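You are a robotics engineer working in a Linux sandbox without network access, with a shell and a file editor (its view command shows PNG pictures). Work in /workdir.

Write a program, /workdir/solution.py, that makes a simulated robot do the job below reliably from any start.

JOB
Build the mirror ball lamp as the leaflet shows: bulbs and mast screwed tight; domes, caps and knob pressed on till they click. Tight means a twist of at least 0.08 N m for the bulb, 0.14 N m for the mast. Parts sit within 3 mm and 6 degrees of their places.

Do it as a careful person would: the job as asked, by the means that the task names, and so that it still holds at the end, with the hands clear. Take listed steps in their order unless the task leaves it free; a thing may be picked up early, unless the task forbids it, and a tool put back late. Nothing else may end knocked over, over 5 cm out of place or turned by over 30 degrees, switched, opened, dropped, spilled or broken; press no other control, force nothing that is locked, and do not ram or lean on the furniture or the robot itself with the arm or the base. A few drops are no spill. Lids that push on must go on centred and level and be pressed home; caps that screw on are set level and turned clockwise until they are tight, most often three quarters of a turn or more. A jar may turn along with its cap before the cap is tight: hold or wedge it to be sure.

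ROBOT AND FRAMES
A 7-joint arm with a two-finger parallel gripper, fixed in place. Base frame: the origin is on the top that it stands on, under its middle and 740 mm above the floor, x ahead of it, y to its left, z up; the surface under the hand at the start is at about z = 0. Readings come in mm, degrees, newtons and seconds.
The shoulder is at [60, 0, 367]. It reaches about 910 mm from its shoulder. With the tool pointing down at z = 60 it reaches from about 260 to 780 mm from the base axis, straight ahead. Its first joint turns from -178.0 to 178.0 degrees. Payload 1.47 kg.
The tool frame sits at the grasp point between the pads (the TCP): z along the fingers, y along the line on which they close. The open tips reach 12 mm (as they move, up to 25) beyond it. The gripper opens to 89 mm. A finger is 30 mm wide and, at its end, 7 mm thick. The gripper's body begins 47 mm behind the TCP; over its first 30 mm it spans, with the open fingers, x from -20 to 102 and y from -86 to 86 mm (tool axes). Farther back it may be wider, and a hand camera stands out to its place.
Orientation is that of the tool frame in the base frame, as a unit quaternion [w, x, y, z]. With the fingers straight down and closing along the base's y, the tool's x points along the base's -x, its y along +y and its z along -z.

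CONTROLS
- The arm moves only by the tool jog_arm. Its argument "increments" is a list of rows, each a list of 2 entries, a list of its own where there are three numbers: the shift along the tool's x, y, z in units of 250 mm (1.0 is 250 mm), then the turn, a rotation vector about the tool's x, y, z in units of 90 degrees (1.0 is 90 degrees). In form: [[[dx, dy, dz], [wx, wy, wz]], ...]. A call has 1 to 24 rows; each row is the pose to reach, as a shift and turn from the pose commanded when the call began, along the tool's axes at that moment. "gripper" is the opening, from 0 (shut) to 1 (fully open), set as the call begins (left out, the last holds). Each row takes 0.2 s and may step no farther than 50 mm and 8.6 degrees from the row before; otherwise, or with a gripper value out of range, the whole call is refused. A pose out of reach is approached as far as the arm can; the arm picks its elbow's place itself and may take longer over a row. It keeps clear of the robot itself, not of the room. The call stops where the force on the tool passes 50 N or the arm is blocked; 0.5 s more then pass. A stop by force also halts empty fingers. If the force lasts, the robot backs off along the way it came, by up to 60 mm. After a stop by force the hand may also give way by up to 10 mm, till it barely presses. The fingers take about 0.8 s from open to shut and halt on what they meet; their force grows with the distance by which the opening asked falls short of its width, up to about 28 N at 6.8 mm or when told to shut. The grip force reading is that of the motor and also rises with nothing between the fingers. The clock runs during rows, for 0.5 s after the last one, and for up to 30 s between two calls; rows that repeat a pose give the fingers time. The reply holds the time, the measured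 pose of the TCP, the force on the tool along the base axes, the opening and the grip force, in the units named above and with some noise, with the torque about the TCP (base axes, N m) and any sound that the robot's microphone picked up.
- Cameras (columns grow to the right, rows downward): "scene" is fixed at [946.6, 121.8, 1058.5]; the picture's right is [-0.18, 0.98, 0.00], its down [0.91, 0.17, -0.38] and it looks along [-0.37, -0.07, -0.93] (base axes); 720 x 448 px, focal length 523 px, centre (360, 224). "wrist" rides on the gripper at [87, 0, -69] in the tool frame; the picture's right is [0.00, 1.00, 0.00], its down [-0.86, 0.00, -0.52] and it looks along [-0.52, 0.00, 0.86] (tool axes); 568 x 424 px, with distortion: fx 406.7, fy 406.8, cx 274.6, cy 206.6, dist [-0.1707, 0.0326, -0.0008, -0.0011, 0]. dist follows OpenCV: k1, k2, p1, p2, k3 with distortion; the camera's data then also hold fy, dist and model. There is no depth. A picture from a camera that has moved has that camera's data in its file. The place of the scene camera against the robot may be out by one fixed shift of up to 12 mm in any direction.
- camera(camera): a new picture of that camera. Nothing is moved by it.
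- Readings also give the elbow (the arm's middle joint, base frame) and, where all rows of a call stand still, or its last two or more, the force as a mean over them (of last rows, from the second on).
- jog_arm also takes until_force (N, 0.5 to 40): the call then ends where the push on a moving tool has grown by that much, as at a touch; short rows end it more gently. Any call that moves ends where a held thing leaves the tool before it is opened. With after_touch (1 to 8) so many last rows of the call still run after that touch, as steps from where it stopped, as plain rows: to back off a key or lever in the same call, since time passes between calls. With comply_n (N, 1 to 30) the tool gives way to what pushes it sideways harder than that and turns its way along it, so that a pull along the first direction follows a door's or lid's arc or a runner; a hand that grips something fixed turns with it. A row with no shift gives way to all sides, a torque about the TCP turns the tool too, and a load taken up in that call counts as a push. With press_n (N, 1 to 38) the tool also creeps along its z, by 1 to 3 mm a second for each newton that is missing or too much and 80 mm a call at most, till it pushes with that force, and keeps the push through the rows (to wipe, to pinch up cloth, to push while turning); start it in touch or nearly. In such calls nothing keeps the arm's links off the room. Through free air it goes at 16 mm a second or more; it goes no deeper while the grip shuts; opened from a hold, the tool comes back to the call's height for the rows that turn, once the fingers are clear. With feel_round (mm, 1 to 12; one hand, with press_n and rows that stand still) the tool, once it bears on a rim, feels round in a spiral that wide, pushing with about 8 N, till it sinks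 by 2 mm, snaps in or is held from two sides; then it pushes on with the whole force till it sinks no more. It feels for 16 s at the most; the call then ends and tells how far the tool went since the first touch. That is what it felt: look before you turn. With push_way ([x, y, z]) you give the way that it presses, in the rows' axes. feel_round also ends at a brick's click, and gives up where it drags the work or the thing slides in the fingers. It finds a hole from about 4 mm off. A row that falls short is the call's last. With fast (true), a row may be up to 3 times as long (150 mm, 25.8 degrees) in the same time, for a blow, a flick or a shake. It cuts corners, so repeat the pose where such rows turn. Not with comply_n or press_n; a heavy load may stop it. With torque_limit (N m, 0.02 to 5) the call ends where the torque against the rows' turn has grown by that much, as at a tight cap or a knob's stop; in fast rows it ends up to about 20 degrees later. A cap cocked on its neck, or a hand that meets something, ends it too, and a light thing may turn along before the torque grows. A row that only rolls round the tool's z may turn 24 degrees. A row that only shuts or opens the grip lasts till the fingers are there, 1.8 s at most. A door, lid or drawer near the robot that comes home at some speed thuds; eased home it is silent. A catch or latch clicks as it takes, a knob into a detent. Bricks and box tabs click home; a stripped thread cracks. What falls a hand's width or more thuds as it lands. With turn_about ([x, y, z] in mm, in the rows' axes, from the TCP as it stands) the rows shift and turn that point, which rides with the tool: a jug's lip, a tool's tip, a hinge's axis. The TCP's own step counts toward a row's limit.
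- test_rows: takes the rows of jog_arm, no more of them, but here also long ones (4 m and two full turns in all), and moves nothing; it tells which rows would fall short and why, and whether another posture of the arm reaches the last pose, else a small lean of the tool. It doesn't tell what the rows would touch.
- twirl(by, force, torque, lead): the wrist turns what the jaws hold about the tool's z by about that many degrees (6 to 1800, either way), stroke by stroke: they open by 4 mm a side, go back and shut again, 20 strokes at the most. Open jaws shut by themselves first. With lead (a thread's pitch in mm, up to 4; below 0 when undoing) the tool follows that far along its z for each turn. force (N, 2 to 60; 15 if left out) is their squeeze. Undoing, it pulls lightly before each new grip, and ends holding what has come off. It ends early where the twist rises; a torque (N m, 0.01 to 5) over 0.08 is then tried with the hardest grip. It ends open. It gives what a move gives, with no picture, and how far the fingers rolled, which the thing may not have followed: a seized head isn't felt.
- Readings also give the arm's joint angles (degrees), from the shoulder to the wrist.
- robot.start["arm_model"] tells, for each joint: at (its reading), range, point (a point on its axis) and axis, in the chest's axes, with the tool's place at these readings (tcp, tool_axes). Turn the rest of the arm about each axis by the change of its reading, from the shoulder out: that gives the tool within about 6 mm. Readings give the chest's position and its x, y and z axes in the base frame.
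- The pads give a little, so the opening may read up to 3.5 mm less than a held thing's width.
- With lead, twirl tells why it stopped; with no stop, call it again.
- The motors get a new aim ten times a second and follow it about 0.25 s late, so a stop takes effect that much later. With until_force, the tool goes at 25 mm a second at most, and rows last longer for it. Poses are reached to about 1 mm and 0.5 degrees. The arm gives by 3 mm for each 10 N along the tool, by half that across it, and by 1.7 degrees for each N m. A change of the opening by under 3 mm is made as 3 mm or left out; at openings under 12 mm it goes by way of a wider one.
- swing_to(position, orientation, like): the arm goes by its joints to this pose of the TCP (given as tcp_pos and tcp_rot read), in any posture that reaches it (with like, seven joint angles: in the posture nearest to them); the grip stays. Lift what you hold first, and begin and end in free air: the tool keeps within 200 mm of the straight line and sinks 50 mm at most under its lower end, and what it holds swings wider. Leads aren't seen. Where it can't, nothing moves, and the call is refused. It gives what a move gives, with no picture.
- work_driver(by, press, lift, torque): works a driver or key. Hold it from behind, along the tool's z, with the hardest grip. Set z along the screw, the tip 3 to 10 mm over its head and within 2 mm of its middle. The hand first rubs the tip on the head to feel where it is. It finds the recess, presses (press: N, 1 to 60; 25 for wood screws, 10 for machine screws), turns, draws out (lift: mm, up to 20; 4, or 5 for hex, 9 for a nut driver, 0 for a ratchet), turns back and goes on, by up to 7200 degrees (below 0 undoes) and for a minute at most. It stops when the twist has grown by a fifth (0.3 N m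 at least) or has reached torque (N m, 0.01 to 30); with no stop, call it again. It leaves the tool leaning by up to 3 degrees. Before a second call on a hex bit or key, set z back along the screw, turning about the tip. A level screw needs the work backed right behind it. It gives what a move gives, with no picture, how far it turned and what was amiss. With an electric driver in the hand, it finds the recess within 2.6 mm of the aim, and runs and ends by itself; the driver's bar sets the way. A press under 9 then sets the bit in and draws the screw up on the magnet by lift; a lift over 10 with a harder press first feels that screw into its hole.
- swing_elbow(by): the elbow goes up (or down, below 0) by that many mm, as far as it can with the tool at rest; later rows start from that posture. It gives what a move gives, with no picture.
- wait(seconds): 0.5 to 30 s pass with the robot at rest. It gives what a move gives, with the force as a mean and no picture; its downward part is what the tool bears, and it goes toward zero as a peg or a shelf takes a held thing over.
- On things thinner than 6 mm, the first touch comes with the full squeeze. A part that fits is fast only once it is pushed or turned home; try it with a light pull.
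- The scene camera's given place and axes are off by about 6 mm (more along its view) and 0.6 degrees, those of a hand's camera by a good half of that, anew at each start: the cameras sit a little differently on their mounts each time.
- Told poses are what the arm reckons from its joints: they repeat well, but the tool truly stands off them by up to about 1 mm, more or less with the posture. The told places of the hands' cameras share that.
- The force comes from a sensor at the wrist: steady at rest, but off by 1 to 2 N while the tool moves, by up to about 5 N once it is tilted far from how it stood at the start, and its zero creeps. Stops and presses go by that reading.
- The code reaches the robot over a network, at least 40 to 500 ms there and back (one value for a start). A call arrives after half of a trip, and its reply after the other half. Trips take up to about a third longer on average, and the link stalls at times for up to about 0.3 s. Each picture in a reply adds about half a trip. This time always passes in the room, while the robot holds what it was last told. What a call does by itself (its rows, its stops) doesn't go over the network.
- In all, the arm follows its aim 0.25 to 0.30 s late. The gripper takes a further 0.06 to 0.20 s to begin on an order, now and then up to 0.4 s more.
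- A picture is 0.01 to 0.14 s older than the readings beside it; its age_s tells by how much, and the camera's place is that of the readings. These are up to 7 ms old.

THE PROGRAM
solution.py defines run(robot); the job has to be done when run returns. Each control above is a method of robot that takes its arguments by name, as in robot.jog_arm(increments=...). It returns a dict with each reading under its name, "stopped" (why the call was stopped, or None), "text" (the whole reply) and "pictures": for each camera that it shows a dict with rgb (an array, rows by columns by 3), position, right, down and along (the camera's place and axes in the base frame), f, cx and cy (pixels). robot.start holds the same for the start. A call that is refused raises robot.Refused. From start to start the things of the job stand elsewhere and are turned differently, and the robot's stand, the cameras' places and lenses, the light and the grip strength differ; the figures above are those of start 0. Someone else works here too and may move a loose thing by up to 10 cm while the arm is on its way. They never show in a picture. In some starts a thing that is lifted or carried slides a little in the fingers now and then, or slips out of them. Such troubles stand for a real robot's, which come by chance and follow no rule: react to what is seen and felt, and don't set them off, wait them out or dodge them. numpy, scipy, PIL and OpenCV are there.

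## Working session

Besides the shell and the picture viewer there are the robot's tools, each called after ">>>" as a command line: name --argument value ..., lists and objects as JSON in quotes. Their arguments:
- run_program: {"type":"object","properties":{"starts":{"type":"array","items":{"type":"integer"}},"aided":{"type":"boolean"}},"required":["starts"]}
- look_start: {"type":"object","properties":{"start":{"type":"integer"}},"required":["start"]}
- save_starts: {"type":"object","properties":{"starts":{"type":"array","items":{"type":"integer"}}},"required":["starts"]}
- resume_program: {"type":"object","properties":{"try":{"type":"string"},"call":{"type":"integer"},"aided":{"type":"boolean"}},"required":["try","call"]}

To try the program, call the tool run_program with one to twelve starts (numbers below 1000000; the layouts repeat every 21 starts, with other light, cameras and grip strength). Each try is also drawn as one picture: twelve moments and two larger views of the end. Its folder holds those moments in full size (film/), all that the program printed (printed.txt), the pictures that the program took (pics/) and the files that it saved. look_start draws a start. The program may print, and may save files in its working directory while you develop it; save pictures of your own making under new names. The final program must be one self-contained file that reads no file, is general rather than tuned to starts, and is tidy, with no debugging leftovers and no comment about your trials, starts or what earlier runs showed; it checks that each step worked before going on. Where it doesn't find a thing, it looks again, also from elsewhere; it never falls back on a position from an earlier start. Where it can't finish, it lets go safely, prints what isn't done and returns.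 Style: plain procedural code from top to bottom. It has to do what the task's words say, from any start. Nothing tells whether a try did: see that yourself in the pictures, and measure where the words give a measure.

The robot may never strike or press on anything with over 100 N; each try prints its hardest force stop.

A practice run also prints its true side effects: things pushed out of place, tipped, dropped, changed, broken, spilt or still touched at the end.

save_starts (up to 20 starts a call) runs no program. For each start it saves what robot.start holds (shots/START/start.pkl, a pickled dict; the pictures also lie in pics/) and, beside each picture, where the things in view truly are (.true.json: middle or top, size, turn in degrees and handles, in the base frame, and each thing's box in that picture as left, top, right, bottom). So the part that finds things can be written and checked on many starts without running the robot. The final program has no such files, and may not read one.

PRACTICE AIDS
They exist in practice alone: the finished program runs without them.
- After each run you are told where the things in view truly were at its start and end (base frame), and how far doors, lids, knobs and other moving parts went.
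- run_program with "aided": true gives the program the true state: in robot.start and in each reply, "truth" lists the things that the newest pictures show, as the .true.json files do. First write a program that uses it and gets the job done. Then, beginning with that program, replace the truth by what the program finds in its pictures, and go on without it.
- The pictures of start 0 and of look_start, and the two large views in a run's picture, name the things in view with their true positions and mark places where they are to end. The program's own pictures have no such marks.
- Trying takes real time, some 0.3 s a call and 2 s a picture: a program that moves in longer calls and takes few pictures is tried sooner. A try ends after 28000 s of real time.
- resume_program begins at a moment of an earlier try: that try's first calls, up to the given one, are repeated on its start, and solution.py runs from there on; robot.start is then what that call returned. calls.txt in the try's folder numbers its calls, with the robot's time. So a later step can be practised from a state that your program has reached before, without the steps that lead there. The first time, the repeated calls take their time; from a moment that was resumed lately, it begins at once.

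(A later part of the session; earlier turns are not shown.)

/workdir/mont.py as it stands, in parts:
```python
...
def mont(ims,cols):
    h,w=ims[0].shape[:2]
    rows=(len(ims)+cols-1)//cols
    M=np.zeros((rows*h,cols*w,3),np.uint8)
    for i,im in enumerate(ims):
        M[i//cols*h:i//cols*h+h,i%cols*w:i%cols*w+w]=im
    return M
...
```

```bash
cd /workdir && cat src/d_pictures.py src/f_motion.py src/z_dbg.py exp.py mont.py
```

```text
# ---------------------------------------------------------------- pictures

TABLE_TINT = np.array([0.19, -0.20])
# Hue (degrees in the plane of log red/green and log blue/green), its spread, and the least saturation.
HUES = {"red": (-3, 28, 0.25), "orange": (-48, 17, 0.5), "yellow": (-82, 17, 0.36), "green": (-145, 40, 0.18),
        "blue": (120, 32, 0.24), "purple": (62, 28, 0.3), "wood": (-60, 14, 0.34)}


def ramp(value, low, high):
    return np.clip((value - low) / (high - low), 0, 1)


def told_camera(picture):
    axes = np.column_stack([picture["right"], picture["down"], picture["along"]])
    return pose(picture["position"], Rotation.from_matrix(axes).as_matrix())


def log_tints(picture):
    """Per pixel: log brightness, log red/green and log blue/green."""
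    logs = np.log(cv2.GaussianBlur(picture["rgb"].astype(np.float32), (0, 0), 0.8) + 4)
    return np.dstack([logs.mean(axis=2), logs[..., 0] - logs[..., 1], logs[..., 2] - logs[..., 1]])


def colour_cast(pictures):
    """How far a camera's colours are off, judged by the table, which is the commonest warm colour."""
    tints = np.vstack([log_tints(picture)[::2, ::2].reshape(-1, 3) for picture in pictures])
    warm = tints[(tints[:, 0] > 3.8) & (tints[:, 0] < 5.35) & (tints[:, 1] - tints[:, 2] > 0.22), 1:]
    counts, reds, blues = np.histogram2d(*warm.T, bins=60, range=[[-0.3, 0.9], [-0.9, 0.3]])
    i, j = np.unravel_index(cv2.GaussianBlur(counts, (0, 0), 1.5).argmax(), counts.shape)
    return np.median(warm[np.hypot(warm[:, 0] - reds[i], warm[:, 1] - blues[j]) < 0.1], axis=0) - TABLE_TINT


def make_view(picture, camera, balls):
    """A picture made ready for matching. Pixels that the given balls (the robot) cover are marked as hidden."""
    view = dict(camera=camera, told=told_camera(picture), rgb=picture["rgb"], dist=picture.get("dist", np.zeros(5)),
                lens=np.array([[picture["f"], 0, picture["cx"]], [0, picture.get("fy", picture["f"]), picture["cy"]],
                               [0, 0, 1.0]]))
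    view["pose"] = view["told"] @ state["mount_error"][camera]
    light, red, blue = np.moveaxis(log_tints(picture) - np.r_[0, state["cast"][camera]].astype(np.float32), 2, 0)
    hue, saturation = np.degrees(np.arctan2(blue, red)), np.hypot(red, blue)
    warmth = (red * TABLE_TINT[0] + blue * TABLE_TINT[1]) / (TABLE_TINT @ TABLE_TINT)
    colours = {name: ramp(np.abs((hue - middle + 180) % 360 - 180), spread * 1.2, spread * 0.7)
               * ramp(saturation, least * 0.7, least * 1.2) * ramp(light, 2.2, 2.8)
               for name, (middle, spread, least) in HUES.items()}
    colours["grey"] = ramp(warmth, 0.75, 0.4) * ramp(saturation, 0.45, 0.3) * ramp(light, 2.9, 3.5)
    colours["table"] = ramp(np.hypot(red - TABLE_TINT[0], blue - TABLE_TINT[1]), 0.16, 0.1) * ramp(light, 3.0, 3.4)
    colours["paper"] = ramp(warmth, 1.0, 0.75) * ramp(saturation, 0.4, 0.3) * ramp(light, 4.1, 4.6)
    view["colours"] = colours

    logs = np.log(cv2.GaussianBlur(picture["rgb"].astype(np.float32), (0, 0), 0.7) + 40)
    view["shades"] = logs @ np.array([[0.33, 0.34, 0.33], [1.0, -1.0, 0], [0.45, 0.45, -0.9]], np.float32).T
    dx, dy = (cv2.Sobel(view["shades"], cv2.CV_32F, *order, scale=1 / 8) for order in ((1, 0), (0, 1)))
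    xx, xy, yy = (cv2.GaussianBlur((a * b).sum(axis=2), (0, 0), 0.9) for a, b in ((dx, dx), (dx, dy), (dy, dy)))
    view["noise"] = np.sqrt(np.median((xx + yy)[light > 3.8])) if (light > 3.8).any() else 0.01
    view["grain"] = np.dstack([xx - yy, 2 * xy]) / (xx + yy + 0.02 ** 2 + (2 * view["noise"]) ** 2)[..., None]
    view["hidden"] = cover(view, balls)
    return view


def project(view, points):
    """Pixels of these points. Those behind the camera or far off to its side land outside the picture."""
    local = (np.asarray(points, float) - view["pose"][:3, 3]) @ view["pose"][:3, :3]
    depth = np.maximum(local[..., 2], 1e-3)
    x, y = local[..., 0] / depth, local[..., 1] / depth
    k1, k2, p1, p2, k3 = view["dist"]
    square = np.minimum(x * x + y * y, 2.0)
    radial = 1 + square * (k1 + square * (k2 + square * k3))
    bent = np.stack([x * radial + 2 * p1 * x * y + p2 * (square + 2 * x * x),
                     y * radial + 2 * p2 * x * y + p1 * (square + 2 * y * y)], axis=-1)
    return np.clip(bent * view["lens"].diagonal()[:2] + view["lens"][:2, 2], -5000, 5000)


def pixel_size(view, point):
    return np.linalg.norm(point - view["pose"][:3, 3], axis=-1) / view["lens"][0, 0]


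def cover(view, balls):
    """The mask of the pixels that these balls cover."""
    mask = np.zeros(view["rgb"].shape[:2], np.uint8)
    depths = (balls[:, :3] - view["pose"][:3, 3]) @ view["pose"][:3, 2]
    for pixel, radius, depth in zip(project(view, balls[:, :3]), balls[:, 3], depths):
        if depth > 3 * radius:
            cv2.circle(mask, (round(pixel[0]), round(pixel[1])), round(radius * view["lens"][0, 0] / depth + 2), 1, -1)
    return mask.astype(bool)


def sample(image, pixels):
    """The nearest pixels' values; those of the border outside the picture."""
    pixels = np.rint(pixels).astype(int)
    return image[np.clip(pixels[..., 1], 0, image.shape[0] - 1), np.clip(pixels[..., 0], 0, image.shape[1] - 1)]


def shown(view, pixels, hidden=None):
    height, width = view["rgb"].shape[:2]
    inside = (pixels[..., 0] > 2) & (pixels[..., 0] < width - 3) & (pixels[..., 1] > 2) & (pixels[..., 1] < height - 3)
    return inside & ~sample(view["hidden"] if hidden is None else hidden, pixels)


# ---------------------------------------------------------------- what things look like

def circle(middle, radius, count):
    angles = np.arange(count) * 2 * np.pi / count
    spokes = np.column_stack([np.cos(angles), np.sin(angles), np.zeros(count)])
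    return np.asarray(middle, float) + radius * spokes, np.cross(UP, spokes)


def polygon(corners, spacing):
    points, tangents = [], []
    for a, b in zip(np.array(corners, float), np.roll(corners, -1, axis=0)):
        count = int(np.linalg.norm(b - a) / spacing)
        points.append(a + (np.arange(count)[:, None] + 0.5) / count * (b - a))
        tangents.append(np.tile(unit(b - a), (count, 1)))
    return np.vstack(points), np.vstack(tangents)


def part_edges(kind, eye, spacing):
    """The edges that a part shows to an eye, in its own frame: points, tangents and points just inside."""
    part = PARTS[kind]
    profile = np.array([(0, 0)] + part["outline"] + [(0, length_of(kind))], float)
    steps = np.diff(profile, axis=0)
    normals = unit(steps[:, ::-1] * [1, -1])
    distance, bearing = max(np.hypot(eye[0], eye[1]), 1e-6), np.arctan2(eye[1], eye[0])
    rows = []  # radius, height, angle, tangent (outward, round, up), normal (outward, up)
    for i, (radius, height) in enumerate(profile[1:-1]):
        before, after = normals[i], normals[i + 1]
        if before[0] * after[1] - before[1] * after[0] > 0:
            count = int(2 * np.pi * radius / spacing) + 1
            angles = np.arange(count) * 2 * np.pi / count
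            faces = [n[0] * (distance * np.cos(angles) - radius) + n[1] * (eye[2] - height) > 0 for n in (before, after)]
            keep = faces[0] | faces[1] if before @ after < 0.5 else faces[0] ^ faces[1]
            rows += [(radius, height, angle, 0, 1, 0, *unit(before + after)) for angle in angles[keep]]
    for start, step, normal in zip(profile, steps, normals):
        if normal[0] > 0.2:
            cosine = (start[0] - normal[1] * (eye[2] - start[1]) / normal[0]) / distance
            count = round(np.hypot(*step) / spacing) if abs(cosine) < 1 else 0
            rows += [(*(start + step * (k + 0.5) / count), side * np.arccos(cosine), -normal[1], 0, normal[0], *normal)
                     for k in range(count) for side in (-1, 1)]
    radius, height, angle, t_out, t_round, t_up, n_out, n_up = np.array(rows).T[..., None]
    spokes = np.hstack([np.cos(angle + bearing), np.sin(angle + bearing), 0 * angle])
    points, tangents = radius * spokes + height * UP, t_out * spokes + t_round * np.cross(UP, spokes) + t_up * UP
    inner = points - (0.22 * radius + 1) * (n_out * spokes + n_up * UP)
    path = points[:, None] + unit(eye - points)[:, None] * np.array([2, 4, 7, 11, 16, 23, 32, 45])[:, None]
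    keep = (np.hypot(path[..., 0], path[..., 1]) > radius_of(kind, path[..., 2]) - 0.8).all(axis=1)
    points, tangents = points[keep], tangents[keep]
    hole = (part.get("mouth"), 0) if eye[2] < 0 else part.get("bore") if eye[2] > length_of(kind) else None
    if hole and hole[0]:
        rim, rim_tangents = circle([0, 0, hole[1]], hole[0], int(2 * np.pi * hole[0] / spacing) + 4)
        top = rim + (eye - rim) * (length_of(kind) - hole[1]) / (eye[2] - hole[1]) * (hole[1] > 0)
        keep = np.hypot(top[:, 0], top[:, 1]) < radius_of(kind) - 1
        points, tangents = np.vstack([points, rim[keep]]), np.vstack([tangents, rim_tangents[keep]])
    return points, tangents, inner


def edges_of(kind, frame, view, spacing):
    """In the base frame: edge points, their tangents, and points that should have the thing's colour."""
    if kind == "lamp":
        lines = [circle((x, y, height), radius, int(6.3 * radius / spacing)) for x, y in SOCKETS.values()
                 for radius, height in state["lamp_circles"]]
        inner = np.zeros((0, 3))
    elif kind == "rack":
        corners = np.array([(-1, -1), (1, -1), (1, 1), (-1, 1)]) * RACK_HALF + [RACK_MIDDLE, 0]
        lines = [polygon(np.c_[corners, [RACK_TOP] * 4], spacing * 2)]
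        lines += [circle((x, y, RACK_TOP), 7.6, int(60 / spacing)) for x, y in RACK_HOLES]
        inner = (lines[0][0] - [RACK_MIDDLE, 0, 0]) * [0.95, 0.7, 1] + [RACK_MIDDLE, 0, 0]
    elif kind == "leaflet":
        half, middle = LEAFLET_HALF_WIDTH, np.array([0, LEAFLET_BACK, LEAFLET_TOP]) / 2
        lines = [polygon([(-half, 0, 0), (half, 0, 0), (half, *middle[1:] * 2), (-half, *middle[1:] * 2)], spacing * 3)]
        inner = (lines[0][0] - middle) * 0.96 + middle
    else:
        points, tangents, inner = part_edges(kind, apply(inverse(frame), view["pose"][:3, 3]), spacing)
        lines = [(points, tangents)]
    points, tangents = (np.vstack(column) for column in zip(*lines))
    return apply(frame, points), tangents @ frame[:3, :3].T, apply(frame, inner)


def colour_map(view, kind):
    return view["colours"][PARTS[kind]["colour"] if kind in PARTS else "wood" if kind == "rack" else "paper"]


def edge_pixels(view, points, tangents):
    pixels = project(view, points)
    along = unit(project(view, points + 0.3 * tangents) - pixels)
    return pixels, np.column_stack([along[:, 1], -along[:, 0]])


def doubled(normals):
    """Directions with their angles doubled, as the grain map holds them."""
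    return np.column_stack([normals[:, 0] ** 2 - normals[:, 1] ** 2, 2 * normals[:, 0] * normals[:, 1]])


def likeness(view, kind, frame, hidden=None):
    """How well the picture shows this thing there: (edges, colour, share of it in view), each up to 1."""
    points, tangents, inner = edges_of(kind, frame, view, 1.5)
    pixels, normals = edge_pixels(view, points, tangents)
    seen = shown(view, pixels, hidden)
    if seen.sum() < 8:
        return 0.0, 0.0, 0.0
    edges = (sample(view["grain"], pixels[seen]) * doubled(normals[seen])).sum(axis=1).mean()
    inner = project(view, inner)
    inner = inner[shown(view, inner, hidden)]
    return edges, sample(colour_map(view, kind), inner).mean() if len(inner) else 1.0, seen.mean()


# ---------------------------------------------------------------- fitting a pose to the edges

def edge_offsets(view, points, tangents, reach, hidden=None):
    """For the visible points: the point, its normal in the picture, the pixels to the nearest clear edge, a weight."""
    pixels, normals = edge_pixels(view, points, tangents)
    seen = shown(view, pixels, hidden)
    points, pixels, normals = points[seen], pixels[seen], normals[seen]
    if not len(points):
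        return points, normals, np.zeros(0), np.zeros(0)
    steps = np.arange(-reach - 1.5, reach + 1.6, 0.25)
    lines = (pixels[:, None] + normals[:, None] * steps[:, None]).astype(np.float32)
    shades = cv2.remap(view["shades"], lines[..., 0], lines[..., 1], cv2.INTER_LINEAR, borderMode=cv2.BORDER_REPLICATE)
    slope, steps = np.linalg.norm(shades[:, 4:] - shades[:, :-4], axis=2), steps[2:-2]
    peaks = (slope >= np.roll(slope, 1, axis=1)) & (slope >= np.roll(slope, -1, axis=1)) & (np.abs(steps) <= reach)
    best = (np.sqrt(slope) * peaks * np.exp(-0.5 * (steps / reach) ** 2)).argmax(axis=1)
    strength = (slope * peaks)[np.arange(len(best)), best]
    share = np.clip(slope - 0.7 * strength[:, None], 0, None) * (np.abs(steps - steps[best, None]) < 1.1)
    offsets = (share * steps).sum(axis=1) / (share.sum(axis=1) + 1e-9)
    facing = ramp((sample(view["grain"], pixels + normals * offsets[:, None]) * doubled(normals)).sum(axis=1), 0, 0.6)
    return points, normals, offsets, facing * ramp(strength, 1.5 * view["noise"], 1.5 * view["noise"] + 0.04)


def nudged(frame, twist):
    """The frame shifted (mm) and turned (degrees) in its own axes."""
    return frame @ pose(twist[:3], turn_matrix(twist[3:]))


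def edge_motion(view, points, normals, frame):
    """The pixels by which the edge points move along their normals for each unit of a twist in this frame."""
    axes = frame[:3, :3].T[:, None]
    moves = np.concatenate([axes + 0 * points, np.radians(np.cross(axes, points - frame[:3, 3]))])
    return ((project(view, points + 0.1 * moves) - project(view, points)) * normals).sum(axis=2).T / 0.1


def robust_step(motion, offsets, weights, reach, moved, spread):
    """The change of the unknowns that brings the model onto the edges, held back by how far they may stray."""
    step, prior = np.zeros(len(spread)), np.diag(1 / np.square(spread))
    for scale in (reach, reach / 2, reach / 3, reach / 4):
        trust = weights / (1 + ((offsets - motion @ step) / scale) ** 2) ** 2 * 0.5
        step = np.linalg.solve(motion.T @ (motion * trust[:, None]) + prior,
                               motion.T @ (offsets * trust) - prior @ moved)
    return step


def fit_pose(views, kind, frame, spread, pivot=None, reach=4, masks=None):
    """The pose near frame that fits the pictures. spread: how far it may stray, in the axes of pivot."""
    if pivot is None:
        pivot = pose(middle_of(kind, frame) if kind in PARTS else frame[:3, 3])
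    local, moved = inverse(pivot) @ frame, np.zeros(6)
    for reach in (reach, 0.7 * reach + 0.6, 0.4 * reach + 1.2, 2, 2):
        rows = []
        for view, hidden in zip(views, masks or [None] * len(views)):
            edges = edges_of(kind, frame, view, 1.5)[:2]
            points, normals, offsets, weights = edge_offsets(view, *edges, reach, hidden)
            rows.append((edge_motion(view, points, normals, shifted(pivot, pivot[:3, :3] @ moved[:3])), offsets, weights))
        moved += robust_step(*(np.concatenate(column) for column in zip(*rows)), reach, moved, spread)
        frame = nudged(pivot, moved) @ local
    return frame


def calibrate(camera, views, things, spread):
    """Corrects the camera's place on its mount. The things (kind, pose, spread) are fitted along with it."""
    frames = [frame for _, frame, _ in things]
    spread = np.concatenate([spread] + [loose for _, _, loose in things])
    mount, moved = state["mount_error"][camera], np.zeros(len(spread))
    for reach in (7, 6, 5, 4, 3, 3, 2, 2, 2):
        rows = []
        for view in views:
            for i, (kind, _, _) in enumerate(things):
                points, normals, offsets, weights = edge_offsets(view, *edges_of(kind, frames[i], view, 2)[:2], reach)
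                motion = np.zeros((len(points), len(spread)))
                motion[:, :6] = -edge_motion(view, points, normals, view["pose"])
                motion[:, 6 * i + 6:6 * i + 12] = edge_motion(view, points, normals, frames[i])
                rows.append((motion, offsets, weights))
        moved += robust_step(*(np.concatenate(column) for column in zip(*rows)), reach, moved, spread)
        frames = [nudged(frame, moved[6 * i + 6:6 * i + 12]) for i, (_, frame, _) in enumerate(things)]
        state["mount_error"][camera] = nudged(mount, moved[:6])
        for view in views:
            view["pose"] = view["told"] @ state["mount_error"][camera]
    return frames


# ---------------------------------------------------------------- moving

FULL_OPENING = 89.0


def note(reply):
    """Keeps the readings of a reply."""
    w, x, y, z = reply["tcp_rot"]
    state.update(tool=pose(reply["tcp_pos"], Rotation.from_quat([x, y, z, w]).as_matrix()),
                 joints=np.array(reply["joint angles"], float), width=reply["width"],
                 force=np.array(reply["ft_force"], float), torque=np.array(reply["ft_torque"], float))
    dbg_reply(reply)  # DBG
    return reply


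def rows_through(poses, step=40.0, step_turn=8.0):
    """Rows for jog_arm that lead from the tool's pose through these poses."""
    rows, before = [], np.eye(4)
    for after in inverse(state["tool"]) @ np.array(poses):
        twist = turn_vector(before[:3, :3].T @ after[:3, :3])
        count = int(max(np.linalg.norm(after[:3, 3] - before[:3, 3]) / step, np.linalg.norm(twist) / step_turn)) + 1
        for share in np.arange(1, count + 1) / count:
            shift = before[:3, 3] + share * (after[:3, 3] - before[:3, 3])
            rows.append([(shift / 250).tolist(), (turn_vector(before[:3, :3] @ turn_matrix(share * twist)) / 90).tolist()])
        before = after
    return rows


def jog(robot, target, step=40.0, hold=0, **options):
    """A straight move of the tool. hold: so many more rows stand still at the end."""
    while True:
        rows = rows_through([target], step)
        rows += rows[-1:] * hold
        reply = note(robot.jog_arm(increments=rows[:24], **options))
        if len(rows) <= 24 or reply["stopped"]:
            return reply


def set_opening(robot, width):
    return note(robot.jog_arm(increments=[[[0, 0, 0], [0, 0, 0]]], gripper=float(np.clip(width / FULL_OPENING, 0, 1))))


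def swing(robot, joints, target=None):
    target = tool_poses(joints[None])[0] if target is None else target
    x, y, z, w = Rotation.from_matrix(target[:3, :3]).as_quat().tolist()
    return note(robot.swing_to(position=target[:3, 3].tolist(), orientation=[w, x, y, z], like=joints.tolist()))


import pickle, time, os
DBG = dict(log=[], t0=time.time(), clock=0, verbose=False, n=0)
def dbg(*a):
    print(f"[{DBG['clock']:6.1f}]", *[np.round(x, 2).tolist() if isinstance(x, (np.ndarray, float, np.floating)) else x for x in a], flush=True)
def dbg_reply(reply):
    DBG['clock'] = reply['clock']
    extra = {k: v for k, v in reply.items() if k not in ('text', 'clock', 'tcp_pos', 'tcp_rot', 'ft_force', 'ft_torque', 'width', 'grasp_force', 'joint angles', 'elbow', "joints allow a turn about the tool's z of", 'chest position', 'chest axes', 'truth', 'pictures', 'arm_model') and v is not None}
    if extra or DBG['verbose']:
        dbg('   .', reply['tcp_pos'], 'F', reply['ft_force'], 'T', reply['ft_torque'], 'w', reply['width'], 'g', reply['grasp_force'], extra)
def dbg_save(name='log.pkl'):
    pickle.dump(DBG['log'], open(name, 'wb'))
def run(robot):
    learn_arm(robot.start['arm_model'], np.array(robot.start['chest position']))
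    note(robot.start)
    sc = robot.start['pictures']['scene']
    state['mount_error'] = dict(scene=np.eye(4), wrist=np.eye(4))
    state['cast'] = dict(scene=colour_cast([sc]))
    mount = inverse(state['tool']) @ told_camera(robot.start['pictures']['wrist'])
    v = make_view(sc, 'scene', np.zeros((0, 4)))
    G = np.array([(x, y, 0) for x in range(-300, 1000, 20) for y in range(-950, 950, 20)], float)
    G = G[(sample(v['colours']['table'], project(v, G)) > .5) & shown(v, project(v, G)) & (np.hypot(G[:, 0], G[:, 1]) < 900) & (np.hypot(G[:, 0], G[:, 1]) > 200)]
    mid = np.degrees(np.arctan2(*np.median(G, 0)[1::-1]))
    L = DBG['log']
    L.append(robot.start)
    jog(robot, shifted(state['tool'], [0, 0, 400 - state['tool'][2, 3]]))
    for r, b, lean in ((330, -50, 0), (330, 0, 0), (330, 50, 0), (680, 30, 12), (680, 0, 12), (680, -30, 12)):
        h = heading(mid + b)
        along = -UP * np.cos(np.radians(lean)) + h * np.sin(np.radians(lean))
        T = pose(h * r - along * 440, axes_from(along, np.cross(-h, along))) @ inverse(mount)
        q, ok = postures(T[None])
        print(ok, q.round(), T[:3, 3].round())
        if not ok[0]: continue
        rep = swing(robot, q[0], T)
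        L.append((rep, robot.camera(camera='wrist')['pictures']['wrist']))
    L.append((rep, robot.camera(camera='scene')['pictures']['scene']))
    dbg_save()
    DBG['verbose'] = True
    for i in range(8):
        note(robot.jog_arm(increments=[[[0, 0.3 / 250, 0], [0, 0, 0]]]))
    for i in range(8):
        note(robot.jog_arm(increments=[[[0, -0.3 / 250, 0], [0, 0, 0]]]))
    for i in range(4):
        note(robot.jog_arm(increments=[[[0, 0, 0], [0, 0, 0]]]))
import pickle,cv2,numpy as np,sys
def mont(ims,cols):
    h,w=ims[0].shape[:2]
    rows=(len(ims)+cols-1)//cols
    M=np.zeros((rows*h,cols*w,3),np.uint8)
    for i,im in enumerate(ims):
        M[i//cols*h:i//cols*h+h,i%cols*w:i%cols*w+w]=im
    return M
if __name__=='__main__':
  for g in range(3):
    ims=[]
    for s in range(g*6,g*6+6):
        im=pickle.load(open(f'shots/{s}/start.pkl','rb'))['pictures']['scene']['rgb'][:,:,::-1].copy()
        cv2.putText(im,str(s),(5,25),0,0.8,(255,255,255),2)
        ims.append(im)
    cv2.imwrite(f'tmp/m{g}.png',mont(ims,2))
```

View /workdir/start0/pics/000_scene.png

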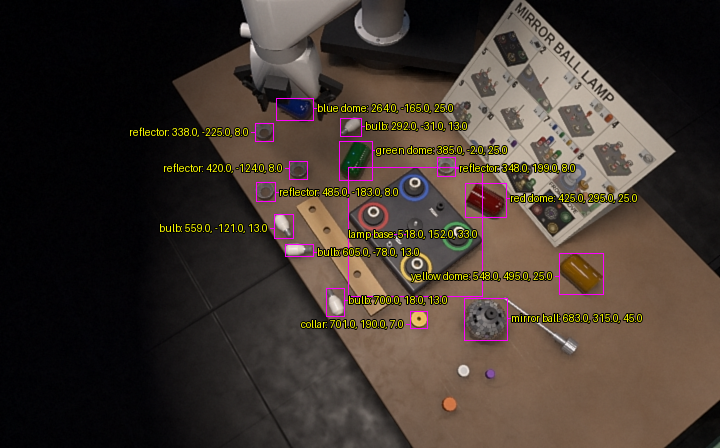

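```bash
cd /workdir && cat > tmp/v1.py <<'E'
import pickle,cv2,numpy as np,sys
sys.path.insert(0,'.')
from mont import mont
L=pickle.load(open('runs/007_start0/log.pkl','rb'))
ims=[p['rgb'][:,:,::-1] for r,p in L[1:-1]]
L=pickle.load(open('runs/007_start4/log.pkl','rb'))
ims+=[p['rgb'][:,:,::-1] for r,p in L[1:-1]]
print(len(ims))
cv2.imwrite('tmp/o.png',mont(ims[:9],3))
E
python3 tmp/v1.py; python3 -c "
import json
d=json.load(open('shots/0/pics/000_scene.true.json')); print(json.dumps(d)[:2500])"; ls runs/007_start0 runs/007_start0/*
```

```text
7
{"time_s": 0.0, "things": [{"name": "lamp base", "centre": [518.0, 152.0, 33.0], "size": [220.0, 190.0, 65.0], "yaw": 48.0, "tilt": 0, "foot_top_z": [0.0, 65.0], "box": [348, 167, 482, 296]}, {"name": "reflector", "centre": [420.0, -124.0, 8.0], "size": [39.0, 39.0, 15.0], "yaw": 40.0, "tilt": 0, "foot_top_z": [0.0, 15.0], "box": [289, 161, 307, 179]}, {"name": "reflector", "centre": [485.0, -183.0, 8.0], "size": [39.0, 39.0, 15.0], "yaw": -52.0, "tilt": 0, "foot_top_z": [0.0, 15.0], "box": [256, 182, 275, 201]}, {"name": "reflector", "centre": [348.0, 199.0, 8.0], "size": [39.0, 39.0, 15.0], "yaw": 41.0, "tilt": 0, "foot_top_z": [0.0, 15.0], "box": [437, 157, 455, 176]}, {"name": "reflector", "centre": [338.0, -225.0, 8.0], "size": [39.0, 39.0, 15.0], "yaw": -22.0, "tilt": 0, "foot_top_z": [0.0, 15.0], "box": [255, 123, 273, 141]}, {"name": "fuse", "centre": [679.0, 96.0, 21.0], "size": [6.0, 6.0, 32.0], "yaw": 45.0, "tilt": 0, "foot_top_z": [5.0, 37.0]}, {"name": "collar", "centre": [701.0, 190.0, 7.0], "size": [32.0, 32.0, 13.0], "yaw": 160.0, "tilt": 0, "foot_top_z": [0.0, 13.0], "box": [410, 311, 427, 328]}, {"name": "mirror ball", "centre": [683.0, 315.0, 45.0], "size": [77.0, 77.0, 90.0], "yaw": 44.0, "tilt": 0, "foot_top_z":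 [0.0, 90.0], "box": [464, 298, 507, 340]}, {"name": "bulb", "centre": [605.0, -78.0, 13.0], "size": [26.0, 26.0, 58.0], "yaw": 2.0, "tilt": 92, "foot_top_z": [-3.0, 29.0], "box": [285, 244, 313, 256]}, {"name": "red dome", "centre": [425.0, 295.0, 25.0], "size": [51.0, 51.0, 75.0], "yaw": 68.0, "tilt": 90, "foot_top_z": [0.0, 51.0], "box": [465, 183, 506, 217]}, {"name": "bulb", "centre": [292.0, -31.0, 13.0], "size": [26.0, 26.0, 58.0], "yaw": 145.0, "tilt": 92, "foot_top_z": [-1.0, 27.0], "box": [340, 118, 361, 136]}, {"name": "yellow dome", "centre": [548.0, 495.0, 25.0], "size": [51.0, 51.0, 75.0], "yaw": -127.0, "tilt": 90, "foot_top_z": [0.0, 51.0], "box": [559, 253, 603, 294]}, {"name": "bulb", "centre": [700.0, 18.0, 13.0], "size": [26.0, 26.0, 58.0], "yaw": -50.0, "tilt": 92, "foot_top_z": [-5.0, 31.0], "box": [326, 288, 344, 316]}, {"name": "green dome", "centre": [385.0, -2.0, 25.0], "size": [51.0, 51.0, 75.0], "yaw": -13.0, "tilt": 90, "foot_top_z": [0.0, 51.0], "box": [339, 141, 372, 180]}, {"name": "bulb", "centre": [559.0, -121.0, 13.0], "size": [26.0, 26.0, 58.0], "yaw": -57.0, "tilt": 92, "foot_top_z": [-3.0, 29.0], "box": [274, 214, 293, 238]}, {"name": "blue dome", "centre": [264.0, -165.0, 25.0], "size": [51
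runs/007_start0/calls.txt
runs/007_start0/film.png
runs/007_start0/log.pkl
runs/007_start0/printed.txt
runs/007_start0/solution.py

runs/007_start0:
calls.txt
film
film.png
log.pkl
pics
printed.txt
solution.py

runs/007_start0/film:
00_0s.png
01_6s.png
02_6s.png
03_13s.png
04_13s.png
05_13s.png
06_19s.png
07_19s.png
08_25s.png
09_31s.png
10_31s.png
11_33s.png

runs/007_start0/pics:
000_scene.json
000_scene.png
000_wrist.json
000_wrist.png
004_wrist.json
004_wrist.png
006_wrist.json
006_wrist.png
008_wrist.json
008_wrist.png
011_wrist.json
011_wrist.png
012_scene.json
012_scene.png
```

View /workdir/tmp/o.png

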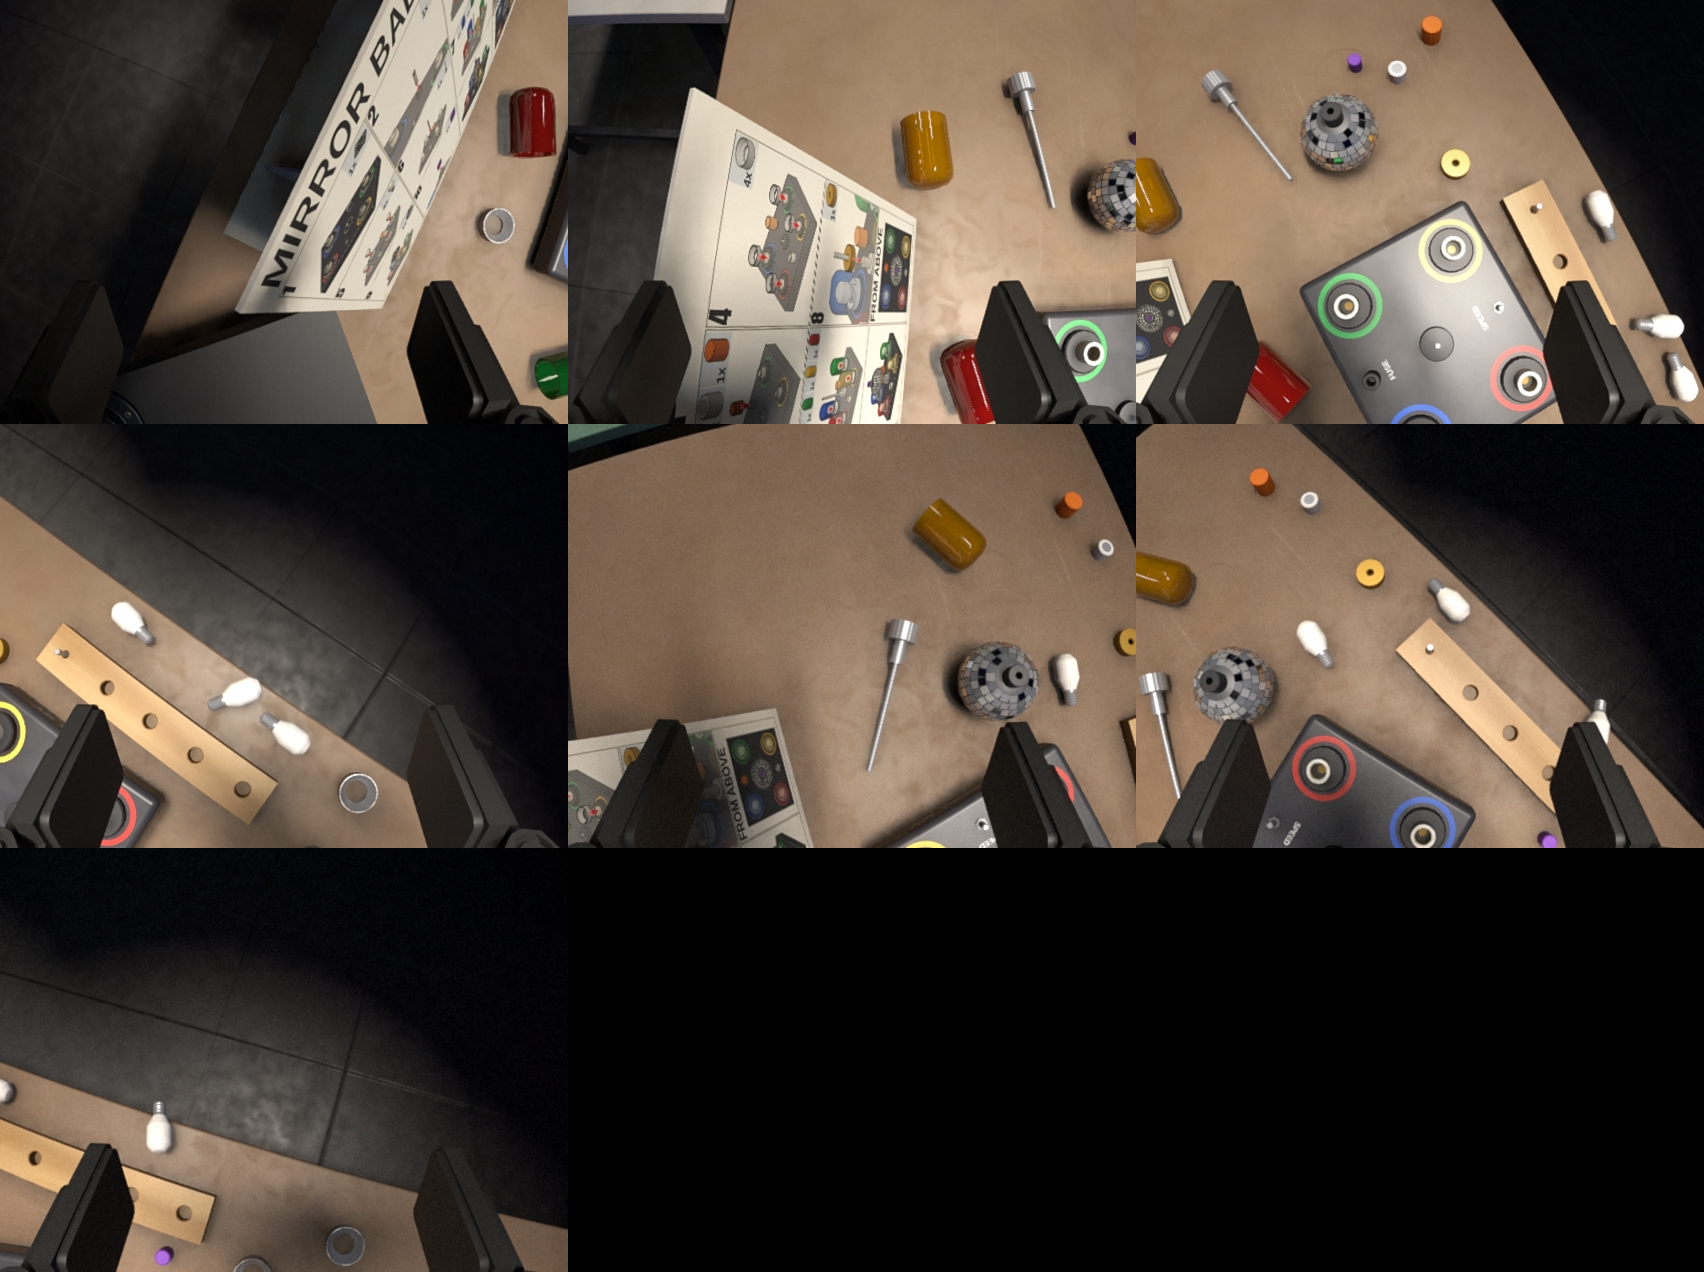

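```bash
cd /workdir && cat runs/007_start0/calls.txt | cut -c1-220 | head -20; python3 - <<'E'
import pickle,numpy as np
s=pickle.load(open('shots/0/start.pkl','rb'))
print(s['arm_model']['range']); print({k:v for k,v in s.items() if k not in('pictures','arm_model','text')})
E
cat > tmp/v2.py <<'E'
import pickle,cv2,numpy as np,sys
sys.path.insert(0,'.')
from mont import mont
ims=[]
for s in range(21):
    im=pickle.load(open(f'shots/{s}/start.pkl','rb'))['pictures']['scene']['rgb'][:,:,::-1].copy()
    im=cv2.resize(im,(480,299),interpolation=cv2.INTER_AREA)
    cv2.putText(im,str(s),(5,25),0,0.8,(255,255,255),2)
    ims.append(im)
cv2.imwrite('tmp/o.png',mont(ims,4))
E
python3 tmp/v2.py
```

```text
1 1.5 s jog_arm
2 6.0 s swing_to
3 6.3 s camera
4 8.7 s swing_to
5 9.0 s camera
6 10.8 s swing_to
7 11.0 s camera
8 12.6 s swing_to
9 12.9 s camera
10 13.2 s camera
11 14.2 s jog_arm
12 15.2 s jog_arm
13 16.1 s jog_arm
14 17.1 s jog_arm
15 18.1 s jog_arm
16 19.0 s jog_arm
17 20.0 s jog_arm
18 21.0 s jog_arm
19 21.9 s jog_arm
20 22.9 s jog_arm
[[-175.0, 175.0], [-116.0, 118.0], [-175.0, 175.0], [-3.0, 181.0], [-175.0, 175.0], [-95.0, 178.0], [-175.0, 175.0]]
{'stopped': None, 'clock': 0.0, 'tcp_pos': [454.4, -89.6, 312.1], 'tcp_rot': [0.0, 0.001, 1.0, 0.001], 'ft_force': [0.0, 0.0, 0.0], 'ft_torque': [0.0, 0.0, 0.0], 'width': 88.9, 'grasp_force': 0.1, 'joint angles': [-101.6, -54.1, 69.3, 127.5, 49.9, 82.6, 126.9], 'elbow': [154.1, 211.8, 554.0], 'chest position': [-0.0, -0.0, 367.0], 'chest axes': [[1.0, -0.0002, 0.0], [0.0002, 1.0, 0.0], [0.0, 0.0, 1.0]]}
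```

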